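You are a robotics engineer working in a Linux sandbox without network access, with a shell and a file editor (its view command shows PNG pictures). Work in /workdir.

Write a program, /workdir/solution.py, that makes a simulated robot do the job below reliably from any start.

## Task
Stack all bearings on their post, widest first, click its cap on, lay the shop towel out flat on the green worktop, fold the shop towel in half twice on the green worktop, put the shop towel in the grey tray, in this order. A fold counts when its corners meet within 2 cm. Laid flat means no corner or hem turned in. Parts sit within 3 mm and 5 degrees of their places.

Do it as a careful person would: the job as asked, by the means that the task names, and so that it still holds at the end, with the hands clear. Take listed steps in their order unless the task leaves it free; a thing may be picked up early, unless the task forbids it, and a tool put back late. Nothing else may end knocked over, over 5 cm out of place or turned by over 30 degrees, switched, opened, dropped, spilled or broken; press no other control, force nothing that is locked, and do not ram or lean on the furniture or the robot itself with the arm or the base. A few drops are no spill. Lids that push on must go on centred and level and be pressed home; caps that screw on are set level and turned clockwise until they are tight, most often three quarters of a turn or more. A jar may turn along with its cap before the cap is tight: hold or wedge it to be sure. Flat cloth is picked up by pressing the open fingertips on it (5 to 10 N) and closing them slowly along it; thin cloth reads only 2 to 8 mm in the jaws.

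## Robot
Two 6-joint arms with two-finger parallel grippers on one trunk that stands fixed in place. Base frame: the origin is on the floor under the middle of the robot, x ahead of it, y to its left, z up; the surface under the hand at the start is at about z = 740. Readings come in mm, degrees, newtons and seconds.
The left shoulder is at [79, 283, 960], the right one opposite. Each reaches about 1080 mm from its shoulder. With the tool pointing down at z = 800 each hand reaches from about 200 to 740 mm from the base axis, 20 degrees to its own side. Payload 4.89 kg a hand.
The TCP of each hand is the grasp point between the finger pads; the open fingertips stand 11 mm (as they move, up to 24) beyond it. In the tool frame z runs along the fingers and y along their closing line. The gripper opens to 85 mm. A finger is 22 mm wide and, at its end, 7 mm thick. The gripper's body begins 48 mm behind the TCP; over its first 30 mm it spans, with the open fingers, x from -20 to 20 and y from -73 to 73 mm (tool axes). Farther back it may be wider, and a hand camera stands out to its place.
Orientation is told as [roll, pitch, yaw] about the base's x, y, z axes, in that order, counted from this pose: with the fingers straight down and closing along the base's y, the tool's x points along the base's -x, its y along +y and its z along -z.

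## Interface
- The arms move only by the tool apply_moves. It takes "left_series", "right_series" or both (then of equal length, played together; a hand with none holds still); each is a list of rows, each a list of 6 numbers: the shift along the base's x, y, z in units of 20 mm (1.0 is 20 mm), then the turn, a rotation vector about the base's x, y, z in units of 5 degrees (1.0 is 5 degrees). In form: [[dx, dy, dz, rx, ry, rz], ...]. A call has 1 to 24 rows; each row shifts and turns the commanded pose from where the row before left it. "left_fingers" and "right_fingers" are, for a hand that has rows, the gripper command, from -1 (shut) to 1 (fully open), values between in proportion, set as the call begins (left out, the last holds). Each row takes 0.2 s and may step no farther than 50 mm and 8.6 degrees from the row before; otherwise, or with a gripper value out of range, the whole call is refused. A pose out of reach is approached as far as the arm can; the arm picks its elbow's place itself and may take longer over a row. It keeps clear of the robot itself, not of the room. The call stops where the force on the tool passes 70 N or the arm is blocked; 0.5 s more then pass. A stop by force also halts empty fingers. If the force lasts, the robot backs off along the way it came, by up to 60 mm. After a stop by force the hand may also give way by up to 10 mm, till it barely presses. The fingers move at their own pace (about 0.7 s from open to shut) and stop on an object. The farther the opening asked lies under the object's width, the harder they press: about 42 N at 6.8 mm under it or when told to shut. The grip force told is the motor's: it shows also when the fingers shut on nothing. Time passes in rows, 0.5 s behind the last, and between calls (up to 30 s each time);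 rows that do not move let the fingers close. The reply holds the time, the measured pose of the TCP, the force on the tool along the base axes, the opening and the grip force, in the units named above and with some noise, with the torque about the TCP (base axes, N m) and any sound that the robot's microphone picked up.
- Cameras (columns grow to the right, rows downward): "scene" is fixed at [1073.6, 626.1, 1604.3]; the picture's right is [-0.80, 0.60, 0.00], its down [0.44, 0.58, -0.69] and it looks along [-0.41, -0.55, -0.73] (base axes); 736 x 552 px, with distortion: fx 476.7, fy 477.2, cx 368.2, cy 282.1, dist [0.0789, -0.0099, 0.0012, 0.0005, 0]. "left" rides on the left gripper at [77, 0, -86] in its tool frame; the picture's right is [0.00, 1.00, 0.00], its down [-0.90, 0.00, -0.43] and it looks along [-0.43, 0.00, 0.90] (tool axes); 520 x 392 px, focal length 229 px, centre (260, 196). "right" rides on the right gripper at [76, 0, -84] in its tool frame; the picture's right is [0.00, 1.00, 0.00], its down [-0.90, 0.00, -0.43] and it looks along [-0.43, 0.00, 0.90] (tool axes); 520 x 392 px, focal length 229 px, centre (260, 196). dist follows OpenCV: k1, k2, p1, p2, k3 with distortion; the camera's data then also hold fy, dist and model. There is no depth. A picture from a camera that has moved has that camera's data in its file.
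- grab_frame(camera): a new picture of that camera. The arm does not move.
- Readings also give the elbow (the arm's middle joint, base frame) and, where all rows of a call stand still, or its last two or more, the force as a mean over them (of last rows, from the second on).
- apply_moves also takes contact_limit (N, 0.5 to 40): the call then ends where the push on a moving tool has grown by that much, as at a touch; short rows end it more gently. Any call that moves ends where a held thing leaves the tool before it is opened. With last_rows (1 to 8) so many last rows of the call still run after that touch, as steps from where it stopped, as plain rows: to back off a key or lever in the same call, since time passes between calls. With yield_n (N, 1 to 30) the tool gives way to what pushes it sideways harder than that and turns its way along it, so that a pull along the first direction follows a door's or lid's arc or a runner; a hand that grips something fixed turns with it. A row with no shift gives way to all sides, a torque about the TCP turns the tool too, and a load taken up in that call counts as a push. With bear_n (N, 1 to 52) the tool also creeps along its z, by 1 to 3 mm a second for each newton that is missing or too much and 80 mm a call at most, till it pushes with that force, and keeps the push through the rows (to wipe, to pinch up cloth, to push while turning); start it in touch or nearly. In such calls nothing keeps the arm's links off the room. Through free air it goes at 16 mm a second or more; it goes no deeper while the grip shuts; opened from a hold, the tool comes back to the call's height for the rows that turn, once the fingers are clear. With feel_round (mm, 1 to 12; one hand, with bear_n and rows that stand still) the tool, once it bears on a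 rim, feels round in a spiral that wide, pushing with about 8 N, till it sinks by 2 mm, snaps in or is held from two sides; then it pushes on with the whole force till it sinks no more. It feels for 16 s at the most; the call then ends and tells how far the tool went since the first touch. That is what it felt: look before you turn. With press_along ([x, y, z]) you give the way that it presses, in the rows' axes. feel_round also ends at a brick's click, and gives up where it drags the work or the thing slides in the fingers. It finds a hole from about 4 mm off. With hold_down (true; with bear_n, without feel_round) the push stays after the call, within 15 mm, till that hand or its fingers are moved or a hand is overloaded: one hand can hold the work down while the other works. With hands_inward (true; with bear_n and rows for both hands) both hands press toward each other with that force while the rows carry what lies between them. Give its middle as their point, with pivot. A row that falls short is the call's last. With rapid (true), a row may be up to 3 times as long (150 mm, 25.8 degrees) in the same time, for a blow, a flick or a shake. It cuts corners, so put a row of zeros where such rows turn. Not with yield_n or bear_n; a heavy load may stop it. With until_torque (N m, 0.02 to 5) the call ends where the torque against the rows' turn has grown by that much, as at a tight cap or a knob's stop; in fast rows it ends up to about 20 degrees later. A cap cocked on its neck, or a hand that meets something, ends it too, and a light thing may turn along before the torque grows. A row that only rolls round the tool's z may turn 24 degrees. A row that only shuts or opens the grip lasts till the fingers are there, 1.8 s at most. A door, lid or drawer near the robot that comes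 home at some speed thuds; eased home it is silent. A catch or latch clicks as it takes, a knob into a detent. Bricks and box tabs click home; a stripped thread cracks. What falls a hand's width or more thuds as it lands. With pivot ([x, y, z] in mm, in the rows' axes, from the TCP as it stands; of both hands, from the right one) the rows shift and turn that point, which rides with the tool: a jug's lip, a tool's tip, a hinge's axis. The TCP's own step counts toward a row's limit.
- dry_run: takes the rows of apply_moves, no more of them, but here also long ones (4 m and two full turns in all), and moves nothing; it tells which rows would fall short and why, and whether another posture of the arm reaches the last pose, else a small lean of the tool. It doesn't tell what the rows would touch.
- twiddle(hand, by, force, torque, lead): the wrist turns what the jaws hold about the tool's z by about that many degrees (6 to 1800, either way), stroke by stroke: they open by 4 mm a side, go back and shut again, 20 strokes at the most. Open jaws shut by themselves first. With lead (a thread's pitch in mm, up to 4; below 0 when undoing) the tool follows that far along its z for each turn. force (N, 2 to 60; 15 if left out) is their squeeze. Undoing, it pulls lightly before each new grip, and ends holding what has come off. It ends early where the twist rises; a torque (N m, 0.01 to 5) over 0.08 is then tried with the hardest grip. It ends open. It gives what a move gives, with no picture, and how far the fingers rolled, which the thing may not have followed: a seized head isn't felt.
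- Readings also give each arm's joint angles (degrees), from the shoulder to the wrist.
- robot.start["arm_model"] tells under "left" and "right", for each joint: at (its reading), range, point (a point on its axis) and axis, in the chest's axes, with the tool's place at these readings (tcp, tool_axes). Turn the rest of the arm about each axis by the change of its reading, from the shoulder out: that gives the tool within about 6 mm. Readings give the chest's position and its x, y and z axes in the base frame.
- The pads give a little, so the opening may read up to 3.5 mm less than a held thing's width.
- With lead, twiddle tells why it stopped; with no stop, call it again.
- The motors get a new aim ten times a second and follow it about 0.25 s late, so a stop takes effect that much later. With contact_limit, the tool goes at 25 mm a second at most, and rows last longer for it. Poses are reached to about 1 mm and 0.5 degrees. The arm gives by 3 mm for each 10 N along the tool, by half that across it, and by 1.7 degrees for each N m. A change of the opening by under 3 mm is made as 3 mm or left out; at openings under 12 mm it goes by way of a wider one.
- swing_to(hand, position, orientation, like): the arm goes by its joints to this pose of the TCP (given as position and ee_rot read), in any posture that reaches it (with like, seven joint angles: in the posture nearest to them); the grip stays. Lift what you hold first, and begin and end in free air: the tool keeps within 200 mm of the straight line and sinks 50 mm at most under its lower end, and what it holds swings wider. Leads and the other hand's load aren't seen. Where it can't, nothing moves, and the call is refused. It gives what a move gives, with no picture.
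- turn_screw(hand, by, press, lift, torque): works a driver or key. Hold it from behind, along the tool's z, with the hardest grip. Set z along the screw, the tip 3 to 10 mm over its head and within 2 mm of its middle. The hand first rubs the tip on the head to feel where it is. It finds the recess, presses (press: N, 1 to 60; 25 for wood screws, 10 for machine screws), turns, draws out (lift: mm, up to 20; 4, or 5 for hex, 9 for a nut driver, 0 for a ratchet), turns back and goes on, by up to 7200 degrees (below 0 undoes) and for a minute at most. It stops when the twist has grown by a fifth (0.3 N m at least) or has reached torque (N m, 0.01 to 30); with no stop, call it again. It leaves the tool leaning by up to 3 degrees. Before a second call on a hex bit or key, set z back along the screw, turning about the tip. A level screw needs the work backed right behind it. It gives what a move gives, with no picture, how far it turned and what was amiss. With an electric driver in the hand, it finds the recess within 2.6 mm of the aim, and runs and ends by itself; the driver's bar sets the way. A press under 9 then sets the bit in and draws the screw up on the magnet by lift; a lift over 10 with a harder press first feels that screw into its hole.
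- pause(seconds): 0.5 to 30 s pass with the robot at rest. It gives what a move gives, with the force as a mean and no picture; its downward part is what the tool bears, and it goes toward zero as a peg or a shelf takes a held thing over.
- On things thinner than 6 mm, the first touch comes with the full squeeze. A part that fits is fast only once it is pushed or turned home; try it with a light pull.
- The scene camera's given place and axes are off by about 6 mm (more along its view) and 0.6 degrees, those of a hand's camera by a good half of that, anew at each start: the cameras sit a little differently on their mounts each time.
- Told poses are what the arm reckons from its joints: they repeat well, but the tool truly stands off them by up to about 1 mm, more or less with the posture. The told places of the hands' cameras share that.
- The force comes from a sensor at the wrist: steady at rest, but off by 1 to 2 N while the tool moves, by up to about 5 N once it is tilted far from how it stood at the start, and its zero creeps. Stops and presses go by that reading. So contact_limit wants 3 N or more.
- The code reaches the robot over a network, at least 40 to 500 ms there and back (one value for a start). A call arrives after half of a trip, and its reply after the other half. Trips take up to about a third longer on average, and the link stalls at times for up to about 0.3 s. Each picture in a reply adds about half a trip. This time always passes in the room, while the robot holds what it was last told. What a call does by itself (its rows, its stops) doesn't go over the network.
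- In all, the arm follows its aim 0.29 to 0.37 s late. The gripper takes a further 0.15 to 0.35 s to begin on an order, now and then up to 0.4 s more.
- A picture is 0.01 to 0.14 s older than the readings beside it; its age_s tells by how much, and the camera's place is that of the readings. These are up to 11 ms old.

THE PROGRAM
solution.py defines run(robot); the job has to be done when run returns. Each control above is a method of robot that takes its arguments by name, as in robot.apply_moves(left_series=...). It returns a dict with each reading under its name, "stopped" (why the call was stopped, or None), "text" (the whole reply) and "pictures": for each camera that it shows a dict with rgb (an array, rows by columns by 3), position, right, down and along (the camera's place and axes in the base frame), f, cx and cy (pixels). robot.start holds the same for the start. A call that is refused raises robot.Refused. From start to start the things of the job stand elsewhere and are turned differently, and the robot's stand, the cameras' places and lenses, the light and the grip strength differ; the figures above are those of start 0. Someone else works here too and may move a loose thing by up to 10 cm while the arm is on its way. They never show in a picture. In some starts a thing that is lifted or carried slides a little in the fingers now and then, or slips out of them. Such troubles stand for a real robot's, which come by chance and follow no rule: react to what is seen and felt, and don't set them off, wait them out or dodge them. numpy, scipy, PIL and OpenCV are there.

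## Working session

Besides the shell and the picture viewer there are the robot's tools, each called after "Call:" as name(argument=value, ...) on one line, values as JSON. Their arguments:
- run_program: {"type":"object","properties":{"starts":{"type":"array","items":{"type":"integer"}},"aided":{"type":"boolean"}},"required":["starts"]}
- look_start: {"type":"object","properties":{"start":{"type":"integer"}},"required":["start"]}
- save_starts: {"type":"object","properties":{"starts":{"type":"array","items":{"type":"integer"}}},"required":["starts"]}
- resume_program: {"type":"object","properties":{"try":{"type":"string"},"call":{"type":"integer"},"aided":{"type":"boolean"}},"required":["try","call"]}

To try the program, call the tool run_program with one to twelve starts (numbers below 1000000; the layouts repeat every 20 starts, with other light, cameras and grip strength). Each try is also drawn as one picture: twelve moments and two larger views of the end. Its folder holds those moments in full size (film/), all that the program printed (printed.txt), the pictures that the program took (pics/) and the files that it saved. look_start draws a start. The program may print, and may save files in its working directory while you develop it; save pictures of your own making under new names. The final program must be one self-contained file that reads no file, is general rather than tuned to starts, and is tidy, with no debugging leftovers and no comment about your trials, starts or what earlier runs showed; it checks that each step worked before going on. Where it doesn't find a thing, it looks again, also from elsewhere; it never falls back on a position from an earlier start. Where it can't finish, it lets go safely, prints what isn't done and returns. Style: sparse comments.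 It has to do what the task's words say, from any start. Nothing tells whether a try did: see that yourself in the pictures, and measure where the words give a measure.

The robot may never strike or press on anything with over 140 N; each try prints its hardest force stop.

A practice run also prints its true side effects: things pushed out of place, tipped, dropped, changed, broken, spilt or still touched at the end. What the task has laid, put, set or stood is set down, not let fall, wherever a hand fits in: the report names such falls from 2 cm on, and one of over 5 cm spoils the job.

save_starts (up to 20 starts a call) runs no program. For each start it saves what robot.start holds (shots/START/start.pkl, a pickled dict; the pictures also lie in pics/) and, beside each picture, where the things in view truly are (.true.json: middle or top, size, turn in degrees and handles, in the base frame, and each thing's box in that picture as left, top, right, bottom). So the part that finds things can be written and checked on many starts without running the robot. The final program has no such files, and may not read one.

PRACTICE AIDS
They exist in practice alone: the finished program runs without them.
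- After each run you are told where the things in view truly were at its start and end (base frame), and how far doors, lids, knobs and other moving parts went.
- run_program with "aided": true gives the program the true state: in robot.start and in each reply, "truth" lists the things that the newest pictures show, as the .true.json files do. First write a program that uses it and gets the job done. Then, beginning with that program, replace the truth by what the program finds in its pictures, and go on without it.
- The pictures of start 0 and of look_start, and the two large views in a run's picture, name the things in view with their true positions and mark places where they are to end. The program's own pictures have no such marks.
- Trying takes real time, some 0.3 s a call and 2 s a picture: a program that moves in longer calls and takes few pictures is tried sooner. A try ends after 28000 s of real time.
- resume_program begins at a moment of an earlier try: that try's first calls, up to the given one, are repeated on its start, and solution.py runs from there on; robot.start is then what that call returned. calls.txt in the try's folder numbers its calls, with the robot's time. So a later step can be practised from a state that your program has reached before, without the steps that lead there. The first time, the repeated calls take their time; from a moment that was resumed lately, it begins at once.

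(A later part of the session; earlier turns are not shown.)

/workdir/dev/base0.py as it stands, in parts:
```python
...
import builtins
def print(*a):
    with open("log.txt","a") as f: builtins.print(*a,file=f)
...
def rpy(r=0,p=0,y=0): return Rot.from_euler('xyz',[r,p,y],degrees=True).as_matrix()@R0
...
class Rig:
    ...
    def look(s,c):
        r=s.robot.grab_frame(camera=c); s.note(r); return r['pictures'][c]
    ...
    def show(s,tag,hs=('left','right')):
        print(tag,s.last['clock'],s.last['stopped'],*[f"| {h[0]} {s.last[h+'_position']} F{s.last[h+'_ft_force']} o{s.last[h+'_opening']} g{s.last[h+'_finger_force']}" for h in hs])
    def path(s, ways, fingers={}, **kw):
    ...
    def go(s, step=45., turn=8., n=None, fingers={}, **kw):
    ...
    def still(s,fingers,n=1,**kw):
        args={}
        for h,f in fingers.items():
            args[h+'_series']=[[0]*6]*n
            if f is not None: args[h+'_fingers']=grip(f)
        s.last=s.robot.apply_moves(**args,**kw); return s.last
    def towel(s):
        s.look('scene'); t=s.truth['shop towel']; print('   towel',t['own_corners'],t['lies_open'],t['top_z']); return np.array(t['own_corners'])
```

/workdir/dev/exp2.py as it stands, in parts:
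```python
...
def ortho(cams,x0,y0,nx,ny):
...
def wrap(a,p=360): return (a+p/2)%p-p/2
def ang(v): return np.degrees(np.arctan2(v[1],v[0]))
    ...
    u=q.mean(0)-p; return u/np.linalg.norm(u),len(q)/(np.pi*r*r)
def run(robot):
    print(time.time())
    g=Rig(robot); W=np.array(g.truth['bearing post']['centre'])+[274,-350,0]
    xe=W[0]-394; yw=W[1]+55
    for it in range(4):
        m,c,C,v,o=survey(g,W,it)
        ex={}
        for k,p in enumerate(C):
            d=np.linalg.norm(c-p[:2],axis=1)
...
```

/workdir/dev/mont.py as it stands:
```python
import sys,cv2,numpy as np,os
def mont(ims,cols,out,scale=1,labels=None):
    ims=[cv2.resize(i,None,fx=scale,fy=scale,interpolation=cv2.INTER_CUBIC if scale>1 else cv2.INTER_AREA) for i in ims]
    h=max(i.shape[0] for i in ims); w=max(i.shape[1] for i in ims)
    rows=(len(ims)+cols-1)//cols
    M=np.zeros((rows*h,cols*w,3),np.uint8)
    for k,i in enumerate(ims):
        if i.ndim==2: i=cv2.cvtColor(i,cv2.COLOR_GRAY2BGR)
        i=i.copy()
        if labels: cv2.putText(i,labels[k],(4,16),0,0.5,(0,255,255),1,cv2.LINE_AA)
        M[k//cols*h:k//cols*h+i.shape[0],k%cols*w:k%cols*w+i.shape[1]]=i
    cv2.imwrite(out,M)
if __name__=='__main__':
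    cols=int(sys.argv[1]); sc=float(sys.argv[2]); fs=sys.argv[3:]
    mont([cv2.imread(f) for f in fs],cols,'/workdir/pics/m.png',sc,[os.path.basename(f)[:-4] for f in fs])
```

```bash
cd /workdir; python3 dev/mont.py 6 0.5 $(for s in 13 16 2 12; do ls runs/005_start$s/sv_[123].png; done); head -22 runs/005_start9/log.txt | cut -c1-170; grep -A12 'survey 1' runs/005_start16/log.txt | cut -c1-170
```

```text
1798185326.4886975
survey 0 [[536.0, -137.0, 741.0], [503.0, -233.0, 741.0], [659.0, -168.0, 757.0], [611.0, 42.0, 741.0]] 0.29 area 0.2990512465373961 clock 4.8
adj False [3] {'left': (array([612.9,  12. ]), np.float64(-87.86297312796819)), 'right': (array([ 518.2, -208.8]), np.float64(67.49873240227197))}
over 8.9 None | l [612.2, 11.5, 900.1] F[0.0, -0.2, 0.5] o36.4 g0.1 | r [518.7, -208.1, 900.6] F[-0.4, 0.5, 0.2] o36.4 g0.1
bear 12.7 None | l [613.4, 12.3, 764.2] F[0.5, -0.1, 6.9] o36.8 g0.3 | r [517.4, -208.7, 766.7] F[-0.8, -0.2, 6.0] o36.4 g0.1
shut 19.1 None | l [613.6, 12.2, 765.2] F[-1.4, 0.6, 7.1] o0.4 g1.7 | r [518.6, -208.7, 768.1] F[0.1, -1.2, 6.9] o3.2 g20.8
lift 20.6 None | l [612.5, 12.8, 847.1] F[0.1, -0.8, -0.3] o0.0 g0.1 | r [517.4, -209.0, 848.0] F[0.2, 0.2, -0.5] o3.2 g20.4
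up 23.3 None | l [482.0, -35.5, 1180.2] F[0.6, -0.1, 0.2] o0.0 g0.0 | r [483.4, -274.8, 1180.3] F[0.0, 0.0, -0.6] o3.2 g20.4
stretch 26.4 None | l [484.2, 24.9, 1180.5] F[0.0, -0.5, 0.8] o0.0 g0.1 | r [483.7, -334.9, 1179.4] F[-0.1, 0.0, 0.3] o3.2 g20.7
stretch 29.6 None | l [483.0, 85.5, 1180.4] F[0.4, -0.7, 0.5] o0.0 g0.0 | r [482.4, -395.9, 1181.2] F[0.1, 0.4, 0.0] o3.2 g20.2
stretch 31.8 None | l [483.2, 124.6, 1180.3] F[0.9, -0.8, 0.2] o0.0 g0.0 | r [483.1, -435.0, 1179.9] F[-0.5, 0.3, -0.2] o3.2 g20.9
taut 33.0 None | l [483.2, 124.5, 1180.1] F[0.9, -0.8, 0.0] o0.0 g0.0 | r [483.2, -435.0, 1179.7] F[-0.6, 0.4, -0.2] o3.2 g20.8
d 559.6
   towel [[525.0, -452.0, 891.0], [469.0, -460.0, 1149.0], [487.0, -325.0, 869.0], [440.0, -361.0, 747.0]] 0.09 1173.0
start 36.1 None | l [752.5, 120.8, 1200.0] F[-0.3, -1.3, 1.3] o0.0 g0.1 | r [753.1, -431.0, 1200.2] F[-1.2, -0.7, 1.0] o3.2 g21.2
laid 42.6 None | l [334.5, 119.4, 794.8] F[2.0, -4.4, 3.9] o0.0 g17.1 | r [340.5, -430.8, 799.5] F[0.7, -0.5, 1.1] o3.2 g21.0
   towel [[570.0, -329.0, 752.0], [329.0, -457.0, 780.0], [585.0, -401.0, 766.0], [705.0, -461.0, 741.0]] 0.27 808.0
free 46.8 None | l [298.4, 123.1, 899.8] F[0.2, -0.2, -0.3] o44.9 g0.1 | r [297.8, -430.6, 899.9] F[-0.3, -0.3, 0.3] o44.9 g0.0
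survey 1 [[568.0, -324.0, 748.0], [345.0, -474.0, 745.0], [583.0, -401.0, 766.0], [705.0, -461.0, 741.0]] 0.28 area 0.29185595567867034 clock 52.0
adj False [3] {'left': (array([ 353. , -437.6]), np.float64(1.0700673018804423)), 'right': (array([ 679.4, -472.4]), np.float64(25.58356710539681))}
over 57.5 None | l [353.7, -437.4, 899.2] F[0.4, 0.3, 0.7] o36.4 g0.1 | r [679.5, -473.9, 899.4] F[0.3, 0.2, 0.4] o36.0 g0.1
bear 61.3 None | l [353.5, -438.1, 770.3] F[0.1, 0.2, 7.0] o36.4 g0.2 | r [679.9, -472.2, 771.6] F[0.0, 0.1, 6.6] o36.4 g0.3
survey 1 [[656.0, -52.0, 745.0], [400.0, -344.0, 750.0], [597.0, -52.0, 742.0], [366.0, 190.0, 750.0]] 0.53 area 0.5775692520775624 clock 53.6
adj False [0] {'left': (array([620.1, -53.8]), np.float64(4.274699910900665)), 'right': (array([ 391.7, -327.3]), np.float64(81.21051509916674))}
over 58.2 None | l [620.5, -52.7, 900.2] F[-0.2, 0.2, -0.1] o36.5 g0.0 | r [392.6, -326.3, 899.7] F[1.0, -0.3, -0.2] o36.5 g0.1
bear 63.3 None | l [620.3, -55.1, 764.0] F[-1.5, 1.0, 6.9] o36.9 g1.1 | r [392.6, -327.6, 764.0] F[0.6, -0.3, 8.0] o37.2 g0.9
shut 69.7 None | l [620.3, -55.2, 765.2] F[-3.1, -0.7, 7.9] o2.9 g4.5 | r [391.8, -326.9, 765.6] F[2.0, 1.6, 6.9] o1.5 g21.6
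lift 71.4 None | l [619.1, -53.1, 846.6] F[-0.3, -0.3, -0.7] o2.9 g3.9 | r [391.6, -327.4, 848.1] F[-0.3, 1.0, -0.4] o1.5 g22.2
up 74.8 None | l [583.5, 95.7, 1180.2] F[-0.3, -0.4, -0.4] o2.5 g4.0 | r [582.9, -205.7, 1179.9] F[0.0, -0.1, -0.6] o1.5 g21.9
stretch 77.2 stopped in row 7 (right hand): the force on the tool changed by as much as was asked; the commanded pose now lies on the row's line, as far along as the tool
taut 78.5 None | l [583.0, 126.3, 1179.7] F[-0.2, -0.9, 0.0] o2.5 g4.0 | r [582.8, -236.6, 1180.2] F[-0.3, 0.8, -0.6] o1.5 g21.5
d 363.2
   towel [[601.0, 145.0, 1167.0], [596.0, -240.0, 1144.0], [484.0, -202.0, 845.0], [543.0, 123.0, 812.0]] 0.13 1173.0
start 81.2 None | l [363.4, 122.4, 1200.3] F[0.2, -0.3, -0.2] o2.5 g3.7 | r [363.1, -232.6, 1200.2] F[0.9, 0.1, -0.5] o1.5 g22.2
laid 88.1 None | l [802.3, 122.6, 775.3] F[-0.7, -0.3, 0.1] o2.5 g3.8 | r [802.8, -232.3, 774.8] F[-0.6, 0.5, 0.1] o1.5 g22.2
```

View /workdir/pics/m.png

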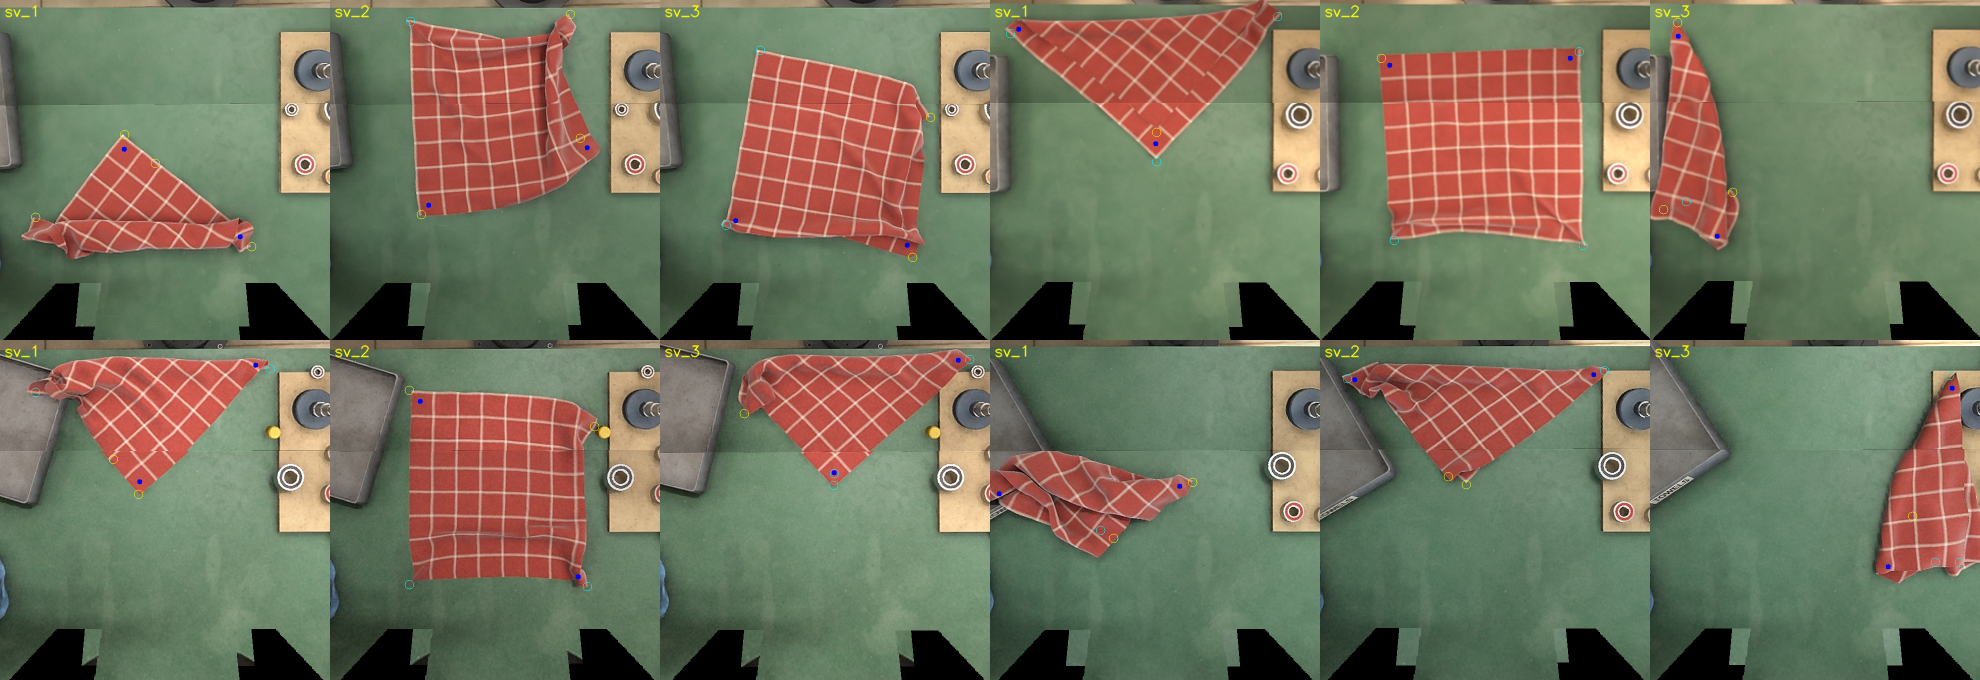

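```bash
cd /workdir; for d in runs/005*; do grep -h '^adj\|^bear\|^shut\|^lift\|^taut\|^laid' $d/log.txt | python3 -c "
import sys,re
out='';
for l in sys.stdin:
    if l.startswith('adj'): out+='\n$d'.replace('runs/005_start','')+' '+l[4]; continue
    m=re.findall(r'\[([^\]]*)\] F\[([^\]]*)\] o(\S+) g(\S+)',l)
    if not m: continue
    t=l.split()[1]
    out+=' | '+l[:2]+(' t'+t if l[:2] in ('be','sh') else '')+' '+' '.join((f'z{float(p.split(\",\")[2])-740:.0f}' if l[:2]=='be' else f'{o}/{float(g):.0f}') for p,F,o,g in m)
print(out,end='')
"; done; python3 dev/mont.py 7 0.4 runs/005*/sv_0.png
```

```text
0 F | be t13.8 z23 z26 | sh t20.4 1.9/6 4.1/6 | li 1.9/6 2.2/42 | ta 0.4/0 2.2/42 | la 0.4/0 2.2/41
0 T | be t65.8 z147 z130 | sh t68.0 0.0/30 0.0/34 | li 0.0/30 0.0/33 | ta 0.0/30 0.0/34 | la 0.0/30 0.0/34
0 F | be t114.1 z169 z158 | sh t116.3 0.0/33 0.0/34 | li 0.0/33 0.0/34 | ta 0.0/34 0.0/34 | la 0.0/34 0.0/32
12 F | be t11.9 z25 z27 | sh t16.3 1.5/27 2.4/28 | li 1.5/28 2.4/28 | ta 1.1/28 2.4/28 | la 0.0/22 2.4/28
12 F | be t56.0 z24 z30 | sh t62.4 2.9/6 3.3/28 | li 2.9/6 2.9/29 | ta 2.9/7 2.9/28 | la 2.9/7 2.9/28
12 F | be t98.2 z39 z59 | sh t102.5 2.0/28 0.0/22 | li 2.0/28 0.0/22 | ta 2.0/28 0.0/22 | la 2.0/28 0.0/18
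13 F | be t14.4 z24 z26 | sh t21.0 4.0/11 3.1/31 | li 1.9/6 2.8/30 | ta 1.9/6 3.1/31 | la 1.9/6 3.1/31
13 T | be t67.9 z24 z24 | sh t74.5 5.3/22 2.5/12 | li 4.7/20 2.5/13 | ta 3.1/31 2.5/13 | la 2.8/31 2.5/13
13 F | be t115.0 z24 z24 | sh t119.7 3.1/30 1.6/31 | li 2.5/31 1.6/31 | ta 2.5/31 1.2/31 | la 2.5/31 1.2/31
16 F | be t11.1 z24 z26 | sh t17.6 2.5/9 2.5/5 | li 2.5/9 2.1/4 | ta 2.5/9 2.1/4 | la 2.9/22 2.1/4
16 F | be t63.3 z24 z24 | sh t69.7 2.9/4 1.5/22 | li 2.9/4 1.5/22 | ta 2.5/4 1.5/22 | la 2.5/4 1.5/22
16 T | be t107.9 z24 z25 | sh t114.3 0.8/0 2.9/3 | li 0.4/0 2.9/3 | ta 0.4/0 2.9/3 | la 0.4/0 2.9/3
2 F | be t13.9 z24 z26 | sh t16.9 1.4/44 2.9/44 | li 1.4/44 2.9/44 | ta 1.4/44 2.9/44 | la 1.4/44 2.5/44
2 T | be t57.5 z24 z24 | sh t63.8 2.5/44 3.2/5 | li 2.5/44 2.2/44 | ta 2.5/44 2.2/44 | la 2.5/44 2.2/44
2 F | be t99.1 z23 z24 | sh t101.2 2.5/44 2.2/44 | li 2.5/44 2.2/44 | ta 2.5/44 1.4/44 | la 2.5/44 1.4/44
5 F | be t12.0 z24 z26 | sh t18.3 0.8/28 3.2/10 | li 0.8/27 2.9/8 | ta 0.0/23 2.5/8 | la 0.0/23 2.5/8
5 F | be t63.2 z45 z58 | sh t66.8 0.0/23 2.1/28 | li 0.0/23 2.1/28 | ta 0.0/23 2.1/28 | la 0.0/22 1.5/28
5 F | be t105.3 z137 z129 | sh t107.5 0.0/22 0.0/20 | li 0.0/23 0.0/20 | ta 0.0/22 0.0/21 | la 0.0/22 0.0/20
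9 F | be t12.7 z24 z27 | sh t19.1 0.4/2 3.2/21 | li 0.0/0 3.2/20 | ta 0.0/0 3.2/21 | la 0.0/17 3.2/21
9 F | be t61.3 z30 z32 | sh t64.2 7.5/14 2.9/21 | li 2.3/3 2.9/20 | ta 0.0/17 2.9/21 | la 0.0/17 2.9/21
9 F | be t102.7 z152 z141 | sh t104.8 0.0/16 0.0/17 | li 0.0/16 0.0/17 | ta 0.0/16 0.0/17 | la 0.0/16 0.0/17
```

View /workdir/pics/m.png

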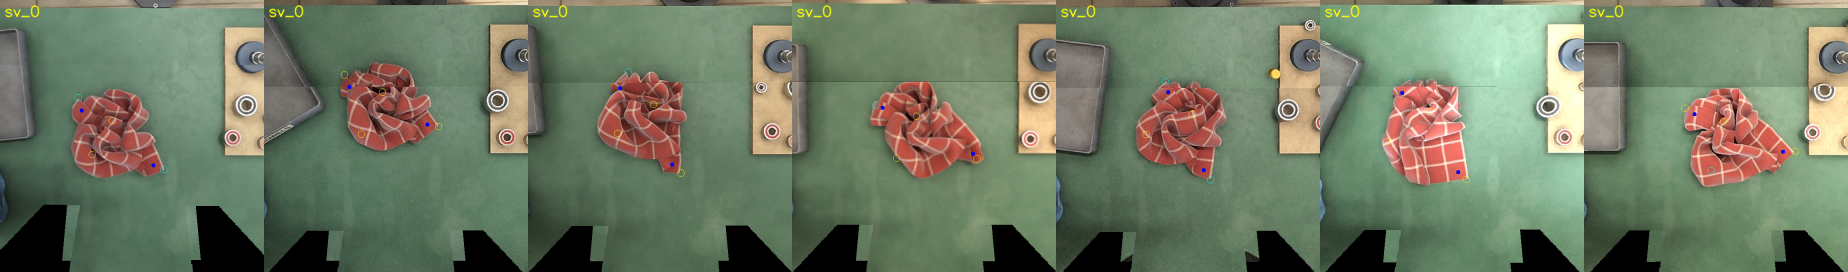

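```bash
cd /workdir; awk '$2>92 && $2<104' runs/005_start16/calls.txt; cat > dev/exp3.py <<'EOF'
def run(robot):
    g=Rig(robot); g.last=robot.pause(seconds=0.5)
    H=('left','right')
    V=[('diag',32,44,True),('diag',32,44,False),('along',30,44,True),('hem',16,40,True),('side',16,40,True),('diag',24,36,True),('side',24,44,True),('hem',24,44,True)]
    for name,inset,w,slow in V:
        C=g.towel()
        near=C[np.argsort(C[:,0])[:2]]; near=near[np.argsort(-near[:,1])][:,:2]
        e=near[0]-near[1]; e/=np.linalg.norm(e); n=np.array([e[1],-e[0]]); G={}
        for h,c,s in zip(H,near,(-1,1)):
            u=(n+s*e)/2**.5
            if name=='diag': G[h]=(c+u*inset,wrap(ang(u),180))
            if name=='along': G[h]=(c+u*inset,wrap(ang(u)+90,180))
            if name=='hem': G[h]=(c+n*inset+s*e*16,ang(n)+90*s)
            if name=='side': G[h]=(c+n*16+s*e*inset,ang(n))
        print('=====',name,inset,w,slow)
        def at(z,dy=0): return {h:([*(G[h][0]-s*e*dy),z],rpy(0,0,G[h][1])) for h,s in zip(H,(-1,1))}
        g.go(**at(830),fingers={h:w for h in H})
        g.go(**at(766),step=30)
        g.still({h:None for h in H},5,bear_n=7); g.show('bear')
        g.still({h:0 for h in H},3,**(dict(bear_n=7) if slow else {})); g.show('shut')
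        g.go(**at(800),step=18,fingers={h:0 for h in H}); g.show('lift'); g.look('left'); g.look('right')
        for dy in (6,12,17,22):
            g.go(**at(800,dy),n=3); g.show('pull %d'%dy)
            if abs(g.last['left_ft_force'][1])>5: break
        g.go(**at(800,4),n=2)
        g.go(**at(768,4),step=18)
        g.still({h:w for h in H},1)
        g.go(**at(830),step=30); g.look('left'); g.look('right')
    g.towel()
EOF
python3 - <<'EOF'
s=open('/workdir/dev/exp2.py').read()
open('/workdir/solution.py','w').write(open('/workdir/dev/base0.py').read()+s[:s.index('def run(')]+open('/workdir/dev/exp3.py').read())
EOF
```

```text
41 95.8 s apply_moves
42 96.0 s grab_frame
43 98.1 s apply_moves
44 98.3 s grab_frame
45 102.2 s apply_moves
```

Call:
resume_program(try="005_start16", call=44, aided=true)

```text
start 16: the program ran to its end; ended at 288 s after 130 calls; force stops 1, the hardest at 70 N; side effects: none; picture: runs/006_start16/film.png
truly, at the start (base frame, mm): white-sealed bearing middle [622.0, 348.0, 755.0], turned -20.0 degrees; black-sealed bearing middle [574.0, 215.0, 756.0], turned -18.0 degrees; blue-sealed bearing middle [527.0, 352.0, 756.0], turned -138.0 degrees; red-sealed bearing middle [684.0, 196.0, 755.0], turned 12.0 degrees; green-sealed bearing middle [392.0, 306.0, 752.0], turned -8.0 degrees; orange-sealed bearing middle [686.0, 270.0, 754.0], turned -90.0 degrees; brown-sealed bearing middle [626.0, 280.0, 753.0], turned -90.0 degrees; keeper cap middle [416.0, 356.0, 758.0], turned 14.0 degrees; shop towel middle [653.0, -65.0, 761.0], its own corners [[623.0, -74.0, 741.0], [595.0, -176.0, 745.0], [728.0, -124.0, 741.0], [730.0, 77.0, 741.0]], 24% lying open; green worktop top [747.0, -110.0, 740.0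], turned -90.0 degrees; grey tray top [588.0, -474.0, 744.0], turned -89.0 degrees; bearing post middle [473.0, 240.0, 804.0], turned -90.0 degrees; bearing board middle [558.0, 280.0, 744.0], turned -90.0 degrees
truly, at the end (base frame, mm): white-sealed bearing middle [622.0, 348.0, 755.0], turned -20.0 degrees; black-sealed bearing middle [574.0, 215.0, 756.0], turned -18.0 degrees; blue-sealed bearing middle [527.0, 352.0, 756.0], turned -138.0 degrees; red-sealed bearing middle [684.0, 196.0, 755.0], turned 12.0 degrees; green-sealed bearing middle [392.0, 306.0, 752.0], turned -8.0 degrees; orange-sealed bearing middle [686.0, 270.0, 754.0], turned -90.0 degrees; brown-sealed bearing middle [626.0, 280.0, 753.0], turned -90.0 degrees; keeper cap middle [416.0, 356.0, 758.0], turned 14.0 degrees; shop towel middle [527.0, -76.0, 742.0], its own corners [[693.0, 144.0, 748.0], [741.0, -245.0, 741.0], [368.0, -277.0, 753.0], [338.0, 42.0, 738.0]], 92% lying open; green worktop top [747.0, -110.0, 740.0], turned -90.0 degrees; grey tray top [588.0, -474.0, 744.0], turned -89.0 degrees; bearing post middle [473.0, 240.0, 804.0], turned -90.0 degrees; grey tray middle [588.0, -474.0, 757.0], turned -89.0 degrees; bearing board middle [558.0, 280.0, 744.0], turned -90.0 degrees
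```

```bash
cd /workdir; ls runs | tail -1; python3 - <<'EOF'
import re,glob
for l in open(sorted(glob.glob('/workdir/runs/006*/log.txt'))[0]):
    m=re.findall(r'\[([^\]]*)\] F\[([^\]]*)\] o(\S+) g(\S+)',l)
    if not m: print('\n'+l.strip().replace('.0',''),end=''); continue
    print(' |',l[:2],l.split()[1] if l[0] in 'bs' else '',' '.join(f'{o}/{float(g):.0f}'+(f'F{abs(float(F.split(",")[1])):.1f}' if l[0]=='p' else '') for p,F,o,g in m),end='')
EOF
```

```text
006_start16

towel [[823, 141, 753], [813, -237, 747], [449, -263, 741], [436, 133, 748]] 0.92 770
===== diag 32 44 True | be 106.4 44.5/0 44.1/0 | sh 112.7 0.0/18 2.5/9 | li  0.0/19 2.5/9 | pu  0.0/18F0.2 2.5/9F0.6 | pu  0.0/18F0.4 2.5/9F1.4 | pu  0.0/18F0.8 2.5/9F1.1 | pu  0.0/17F0.5 2.5/9F0.6
towel [[806, 148, 747], [816, -240, 741], [437, -257, 741], [414, 105, 746]] 0.92 767
===== diag 32 44 False | be 131.8 43.5/1 44.5/0 | sh 138.1 2.5/9 4.0/7 | li  2.5/9 4.0/7 | pu  2.5/22F5.5 4.0/7F5.4
towel [[782, 150, 746], [807, -243, 741], [424, -256, 742], [411, 72, 741]] 0.88 764
===== along 30 44 True | be 155.3 44.8/1 44.8/1 | sh 161.6 4.0/4 6.8/18 | li  2.1/22 3.2/10 | pu  2.1/22F12.0 2.9/21F11.6
towel [[769, 144, 747], [796, -244, 741], [440, -268, 741], [411, 61, 747]] 0.92 767
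===== hem 16 40 True | be 181.9 40.5/1 40.1/1 | sh 188.1 3.2/22 6.1/7 | li  2.9/21 2.9/22 | pu  2.9/22F1.2 2.9/22F1.2 | pu  2.9/22F6.4 2.9/22F6.3
towel [[744, 148, 747], [778, -241, 741], [433, -274, 741], [388, 66, 744]] 0.89 769
===== side 16 40 True | be 206.5 40.1/0 40.1/0 | sh 209.7 1.5/22 12.3/22 | li  1.5/22 2.1/22 | pu  1.5/22F11.7 2.9/22F11.5
towel [[744, 146, 747], [772, -245, 741], [391, -260, 742], [392, 61, 743]] 0.91 762
===== diag 24 36 True | be 226.3 35.9/0 36.9/1 | sh 232.5 0.0/0 2.5/22 | li  0.0/0 2.5/22 | pu  0.0/0F0.5 2.5/22F0.3 | pu  0.0/0F0.5 2.5/21F0.7 | pu  0.0/0F0.8 2.5/22F0.6 | pu  0.0/0F0.6 2.5/21F1.3
towel [[730, 150, 747], [772, -243, 741], [383, -266, 745], [374, 48, 742]] 0.93 763
===== side 24 44 True | be 252.1 44.5/1 44.8/0 | sh 254.9 9.7/21 7.6/13 | li  9.7/20 8.4/15 | pu  10.4/22F24.1 10.4/19F23.6
towel [[725, 146, 746], [761, -247, 741], [376, -259, 744], [362, 40, 743]] 0.92 761
===== hem 24 44 True | be 272.7 44.5/1 44.5/1 | sh 276.7 3.6/22 9.7/22 | li  3.6/21 2.9/22 | pu  3.6/22F2.0 2.9/22F2.4 | pu  3.6/22F6.9 2.9/22F6.9
towel [[693, 144, 748], [741, -245, 741], [368, -277, 753], [338, 42, 738]] 0.92 762
```

```bash
cd /workdir; python3 - <<'EOF'
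import glob,cv2,sys
sys.path.insert(0,'dev'); from mont import mont
L=sorted(glob.glob('runs/006_start16/pics/*_left.png')); R=sorted(glob.glob('runs/006_start16/pics/*_right.png'))
L=[f for f in L if int(f[-12:-9])>44]; R=[f for f in R if int(f[-13:-10])>44]
print(len(L),len(R))
ims=[cv2.imread(f)[70:310,130:390] for f in L[0::2]+L[1::2]+R[0::2]+R[1::2]]
mont(ims,8,'pics/m.png',0.95)
EOF
```

```text
16 17
```

View /workdir/pics/m.png

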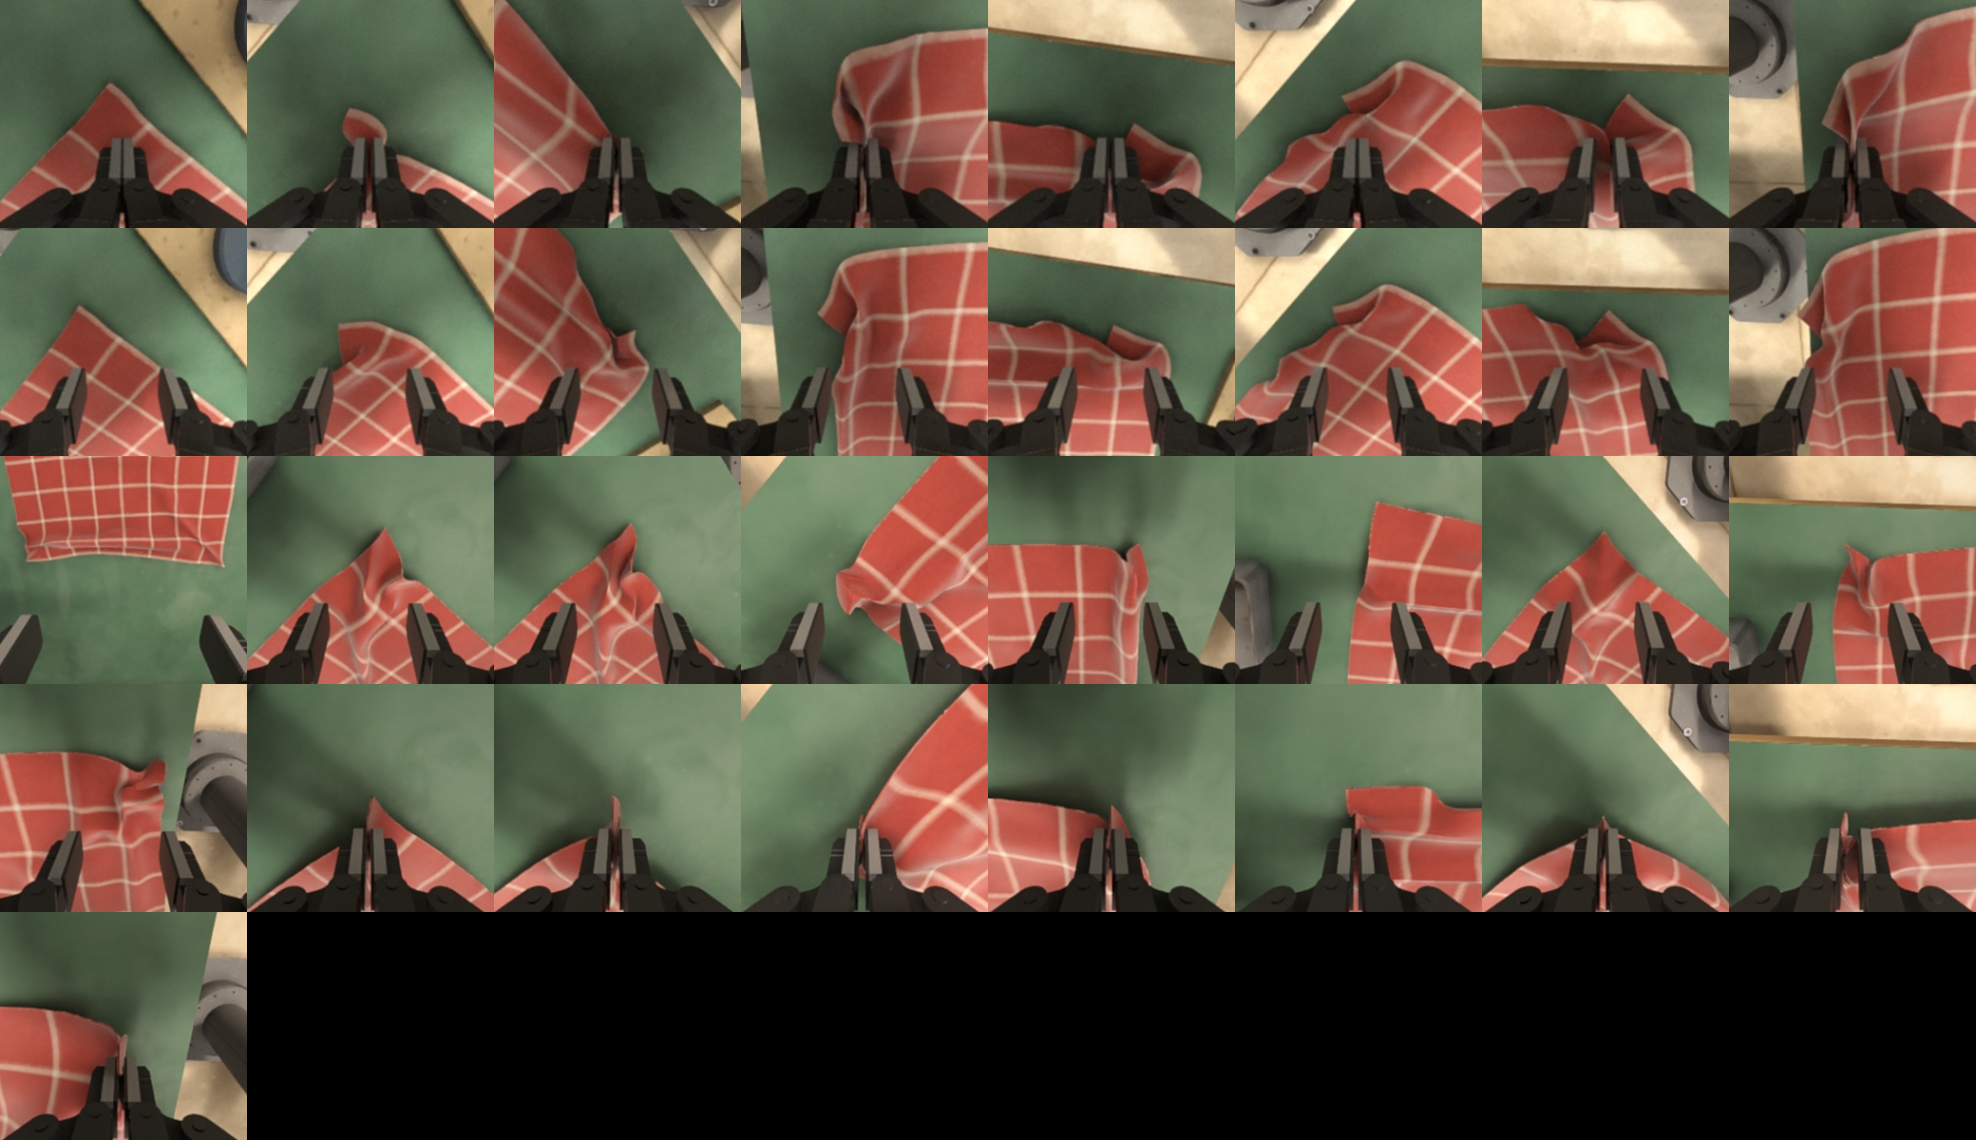

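```bash
cd /workdir
python3 - <<'EOF'
import pickle,numpy as np,cv2
exec(open('dev/base0.py').read().replace('def print','def _p')); s=open('dev/exp2.py').read(); exec(s[:s.index('def run(')])
d=pickle.load(open('runs/005_start16/sv_2.pkl','rb'))
im=ortho(d['cams'][:1],d['x0'],d['y0'],540,660)
d2=pickle.load(open('runs/005_start13/sv_3.pkl','rb'))
im2=ortho(d2['cams'][:1],d2['x0'],d2['y0'],540,660)
cv2.imwrite('pics/m.png',cv2.resize(np.hstack([im[50:,80:600],im2[50:,80:600]])[...,::-1],None,fx=1.6,fy=1.6,interpolation=cv2.INTER_CUBIC))
from scipy.signal import find_peaks
g=im[...,1].astype(float)
for r in (135,190): print(find_peaks(g[r-2:r+3].mean(0),prominence=25)[0], np.where(im[r,:,0].astype(int)-im[r,:,1]>0)[0][[0]])
for c in (190,400): print(find_peaks(g[:,c-2:c+3].mean(1),prominence=25)[0], np.where(im[40:,c,0].astype(int)-im[40:,c,1]>0)[0][[0]]+40)
print(im[190,470:490]) 
EOF
```

```text
[ 12 104 167 218 269 319 369 418 469 518 569 605 637 652] [0]
[110 170 220 270 319 369 419 470 519 573] [0]
[154 204 253 303 402 455 474] [105]
[ 11 145 195 246 296 345 390 444 460 472] [97]
[[215 165 142]
 [209 157 134]
 [199 141 119]
 [186 121 100]
 [181 110  90]
 [177 100  81]
 [180 100  82]
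 [182 100  83]
 [182 100  84]
 [184 103  86]
 [185 105  88]
 [186 106  88]
 [186 106  87]
 [184 106  87]
 [184 106  87]
 [186 108  90]
 [189 110  92]
 [191 112  94]
 [192 114  96]
 [192 115  96]]
```

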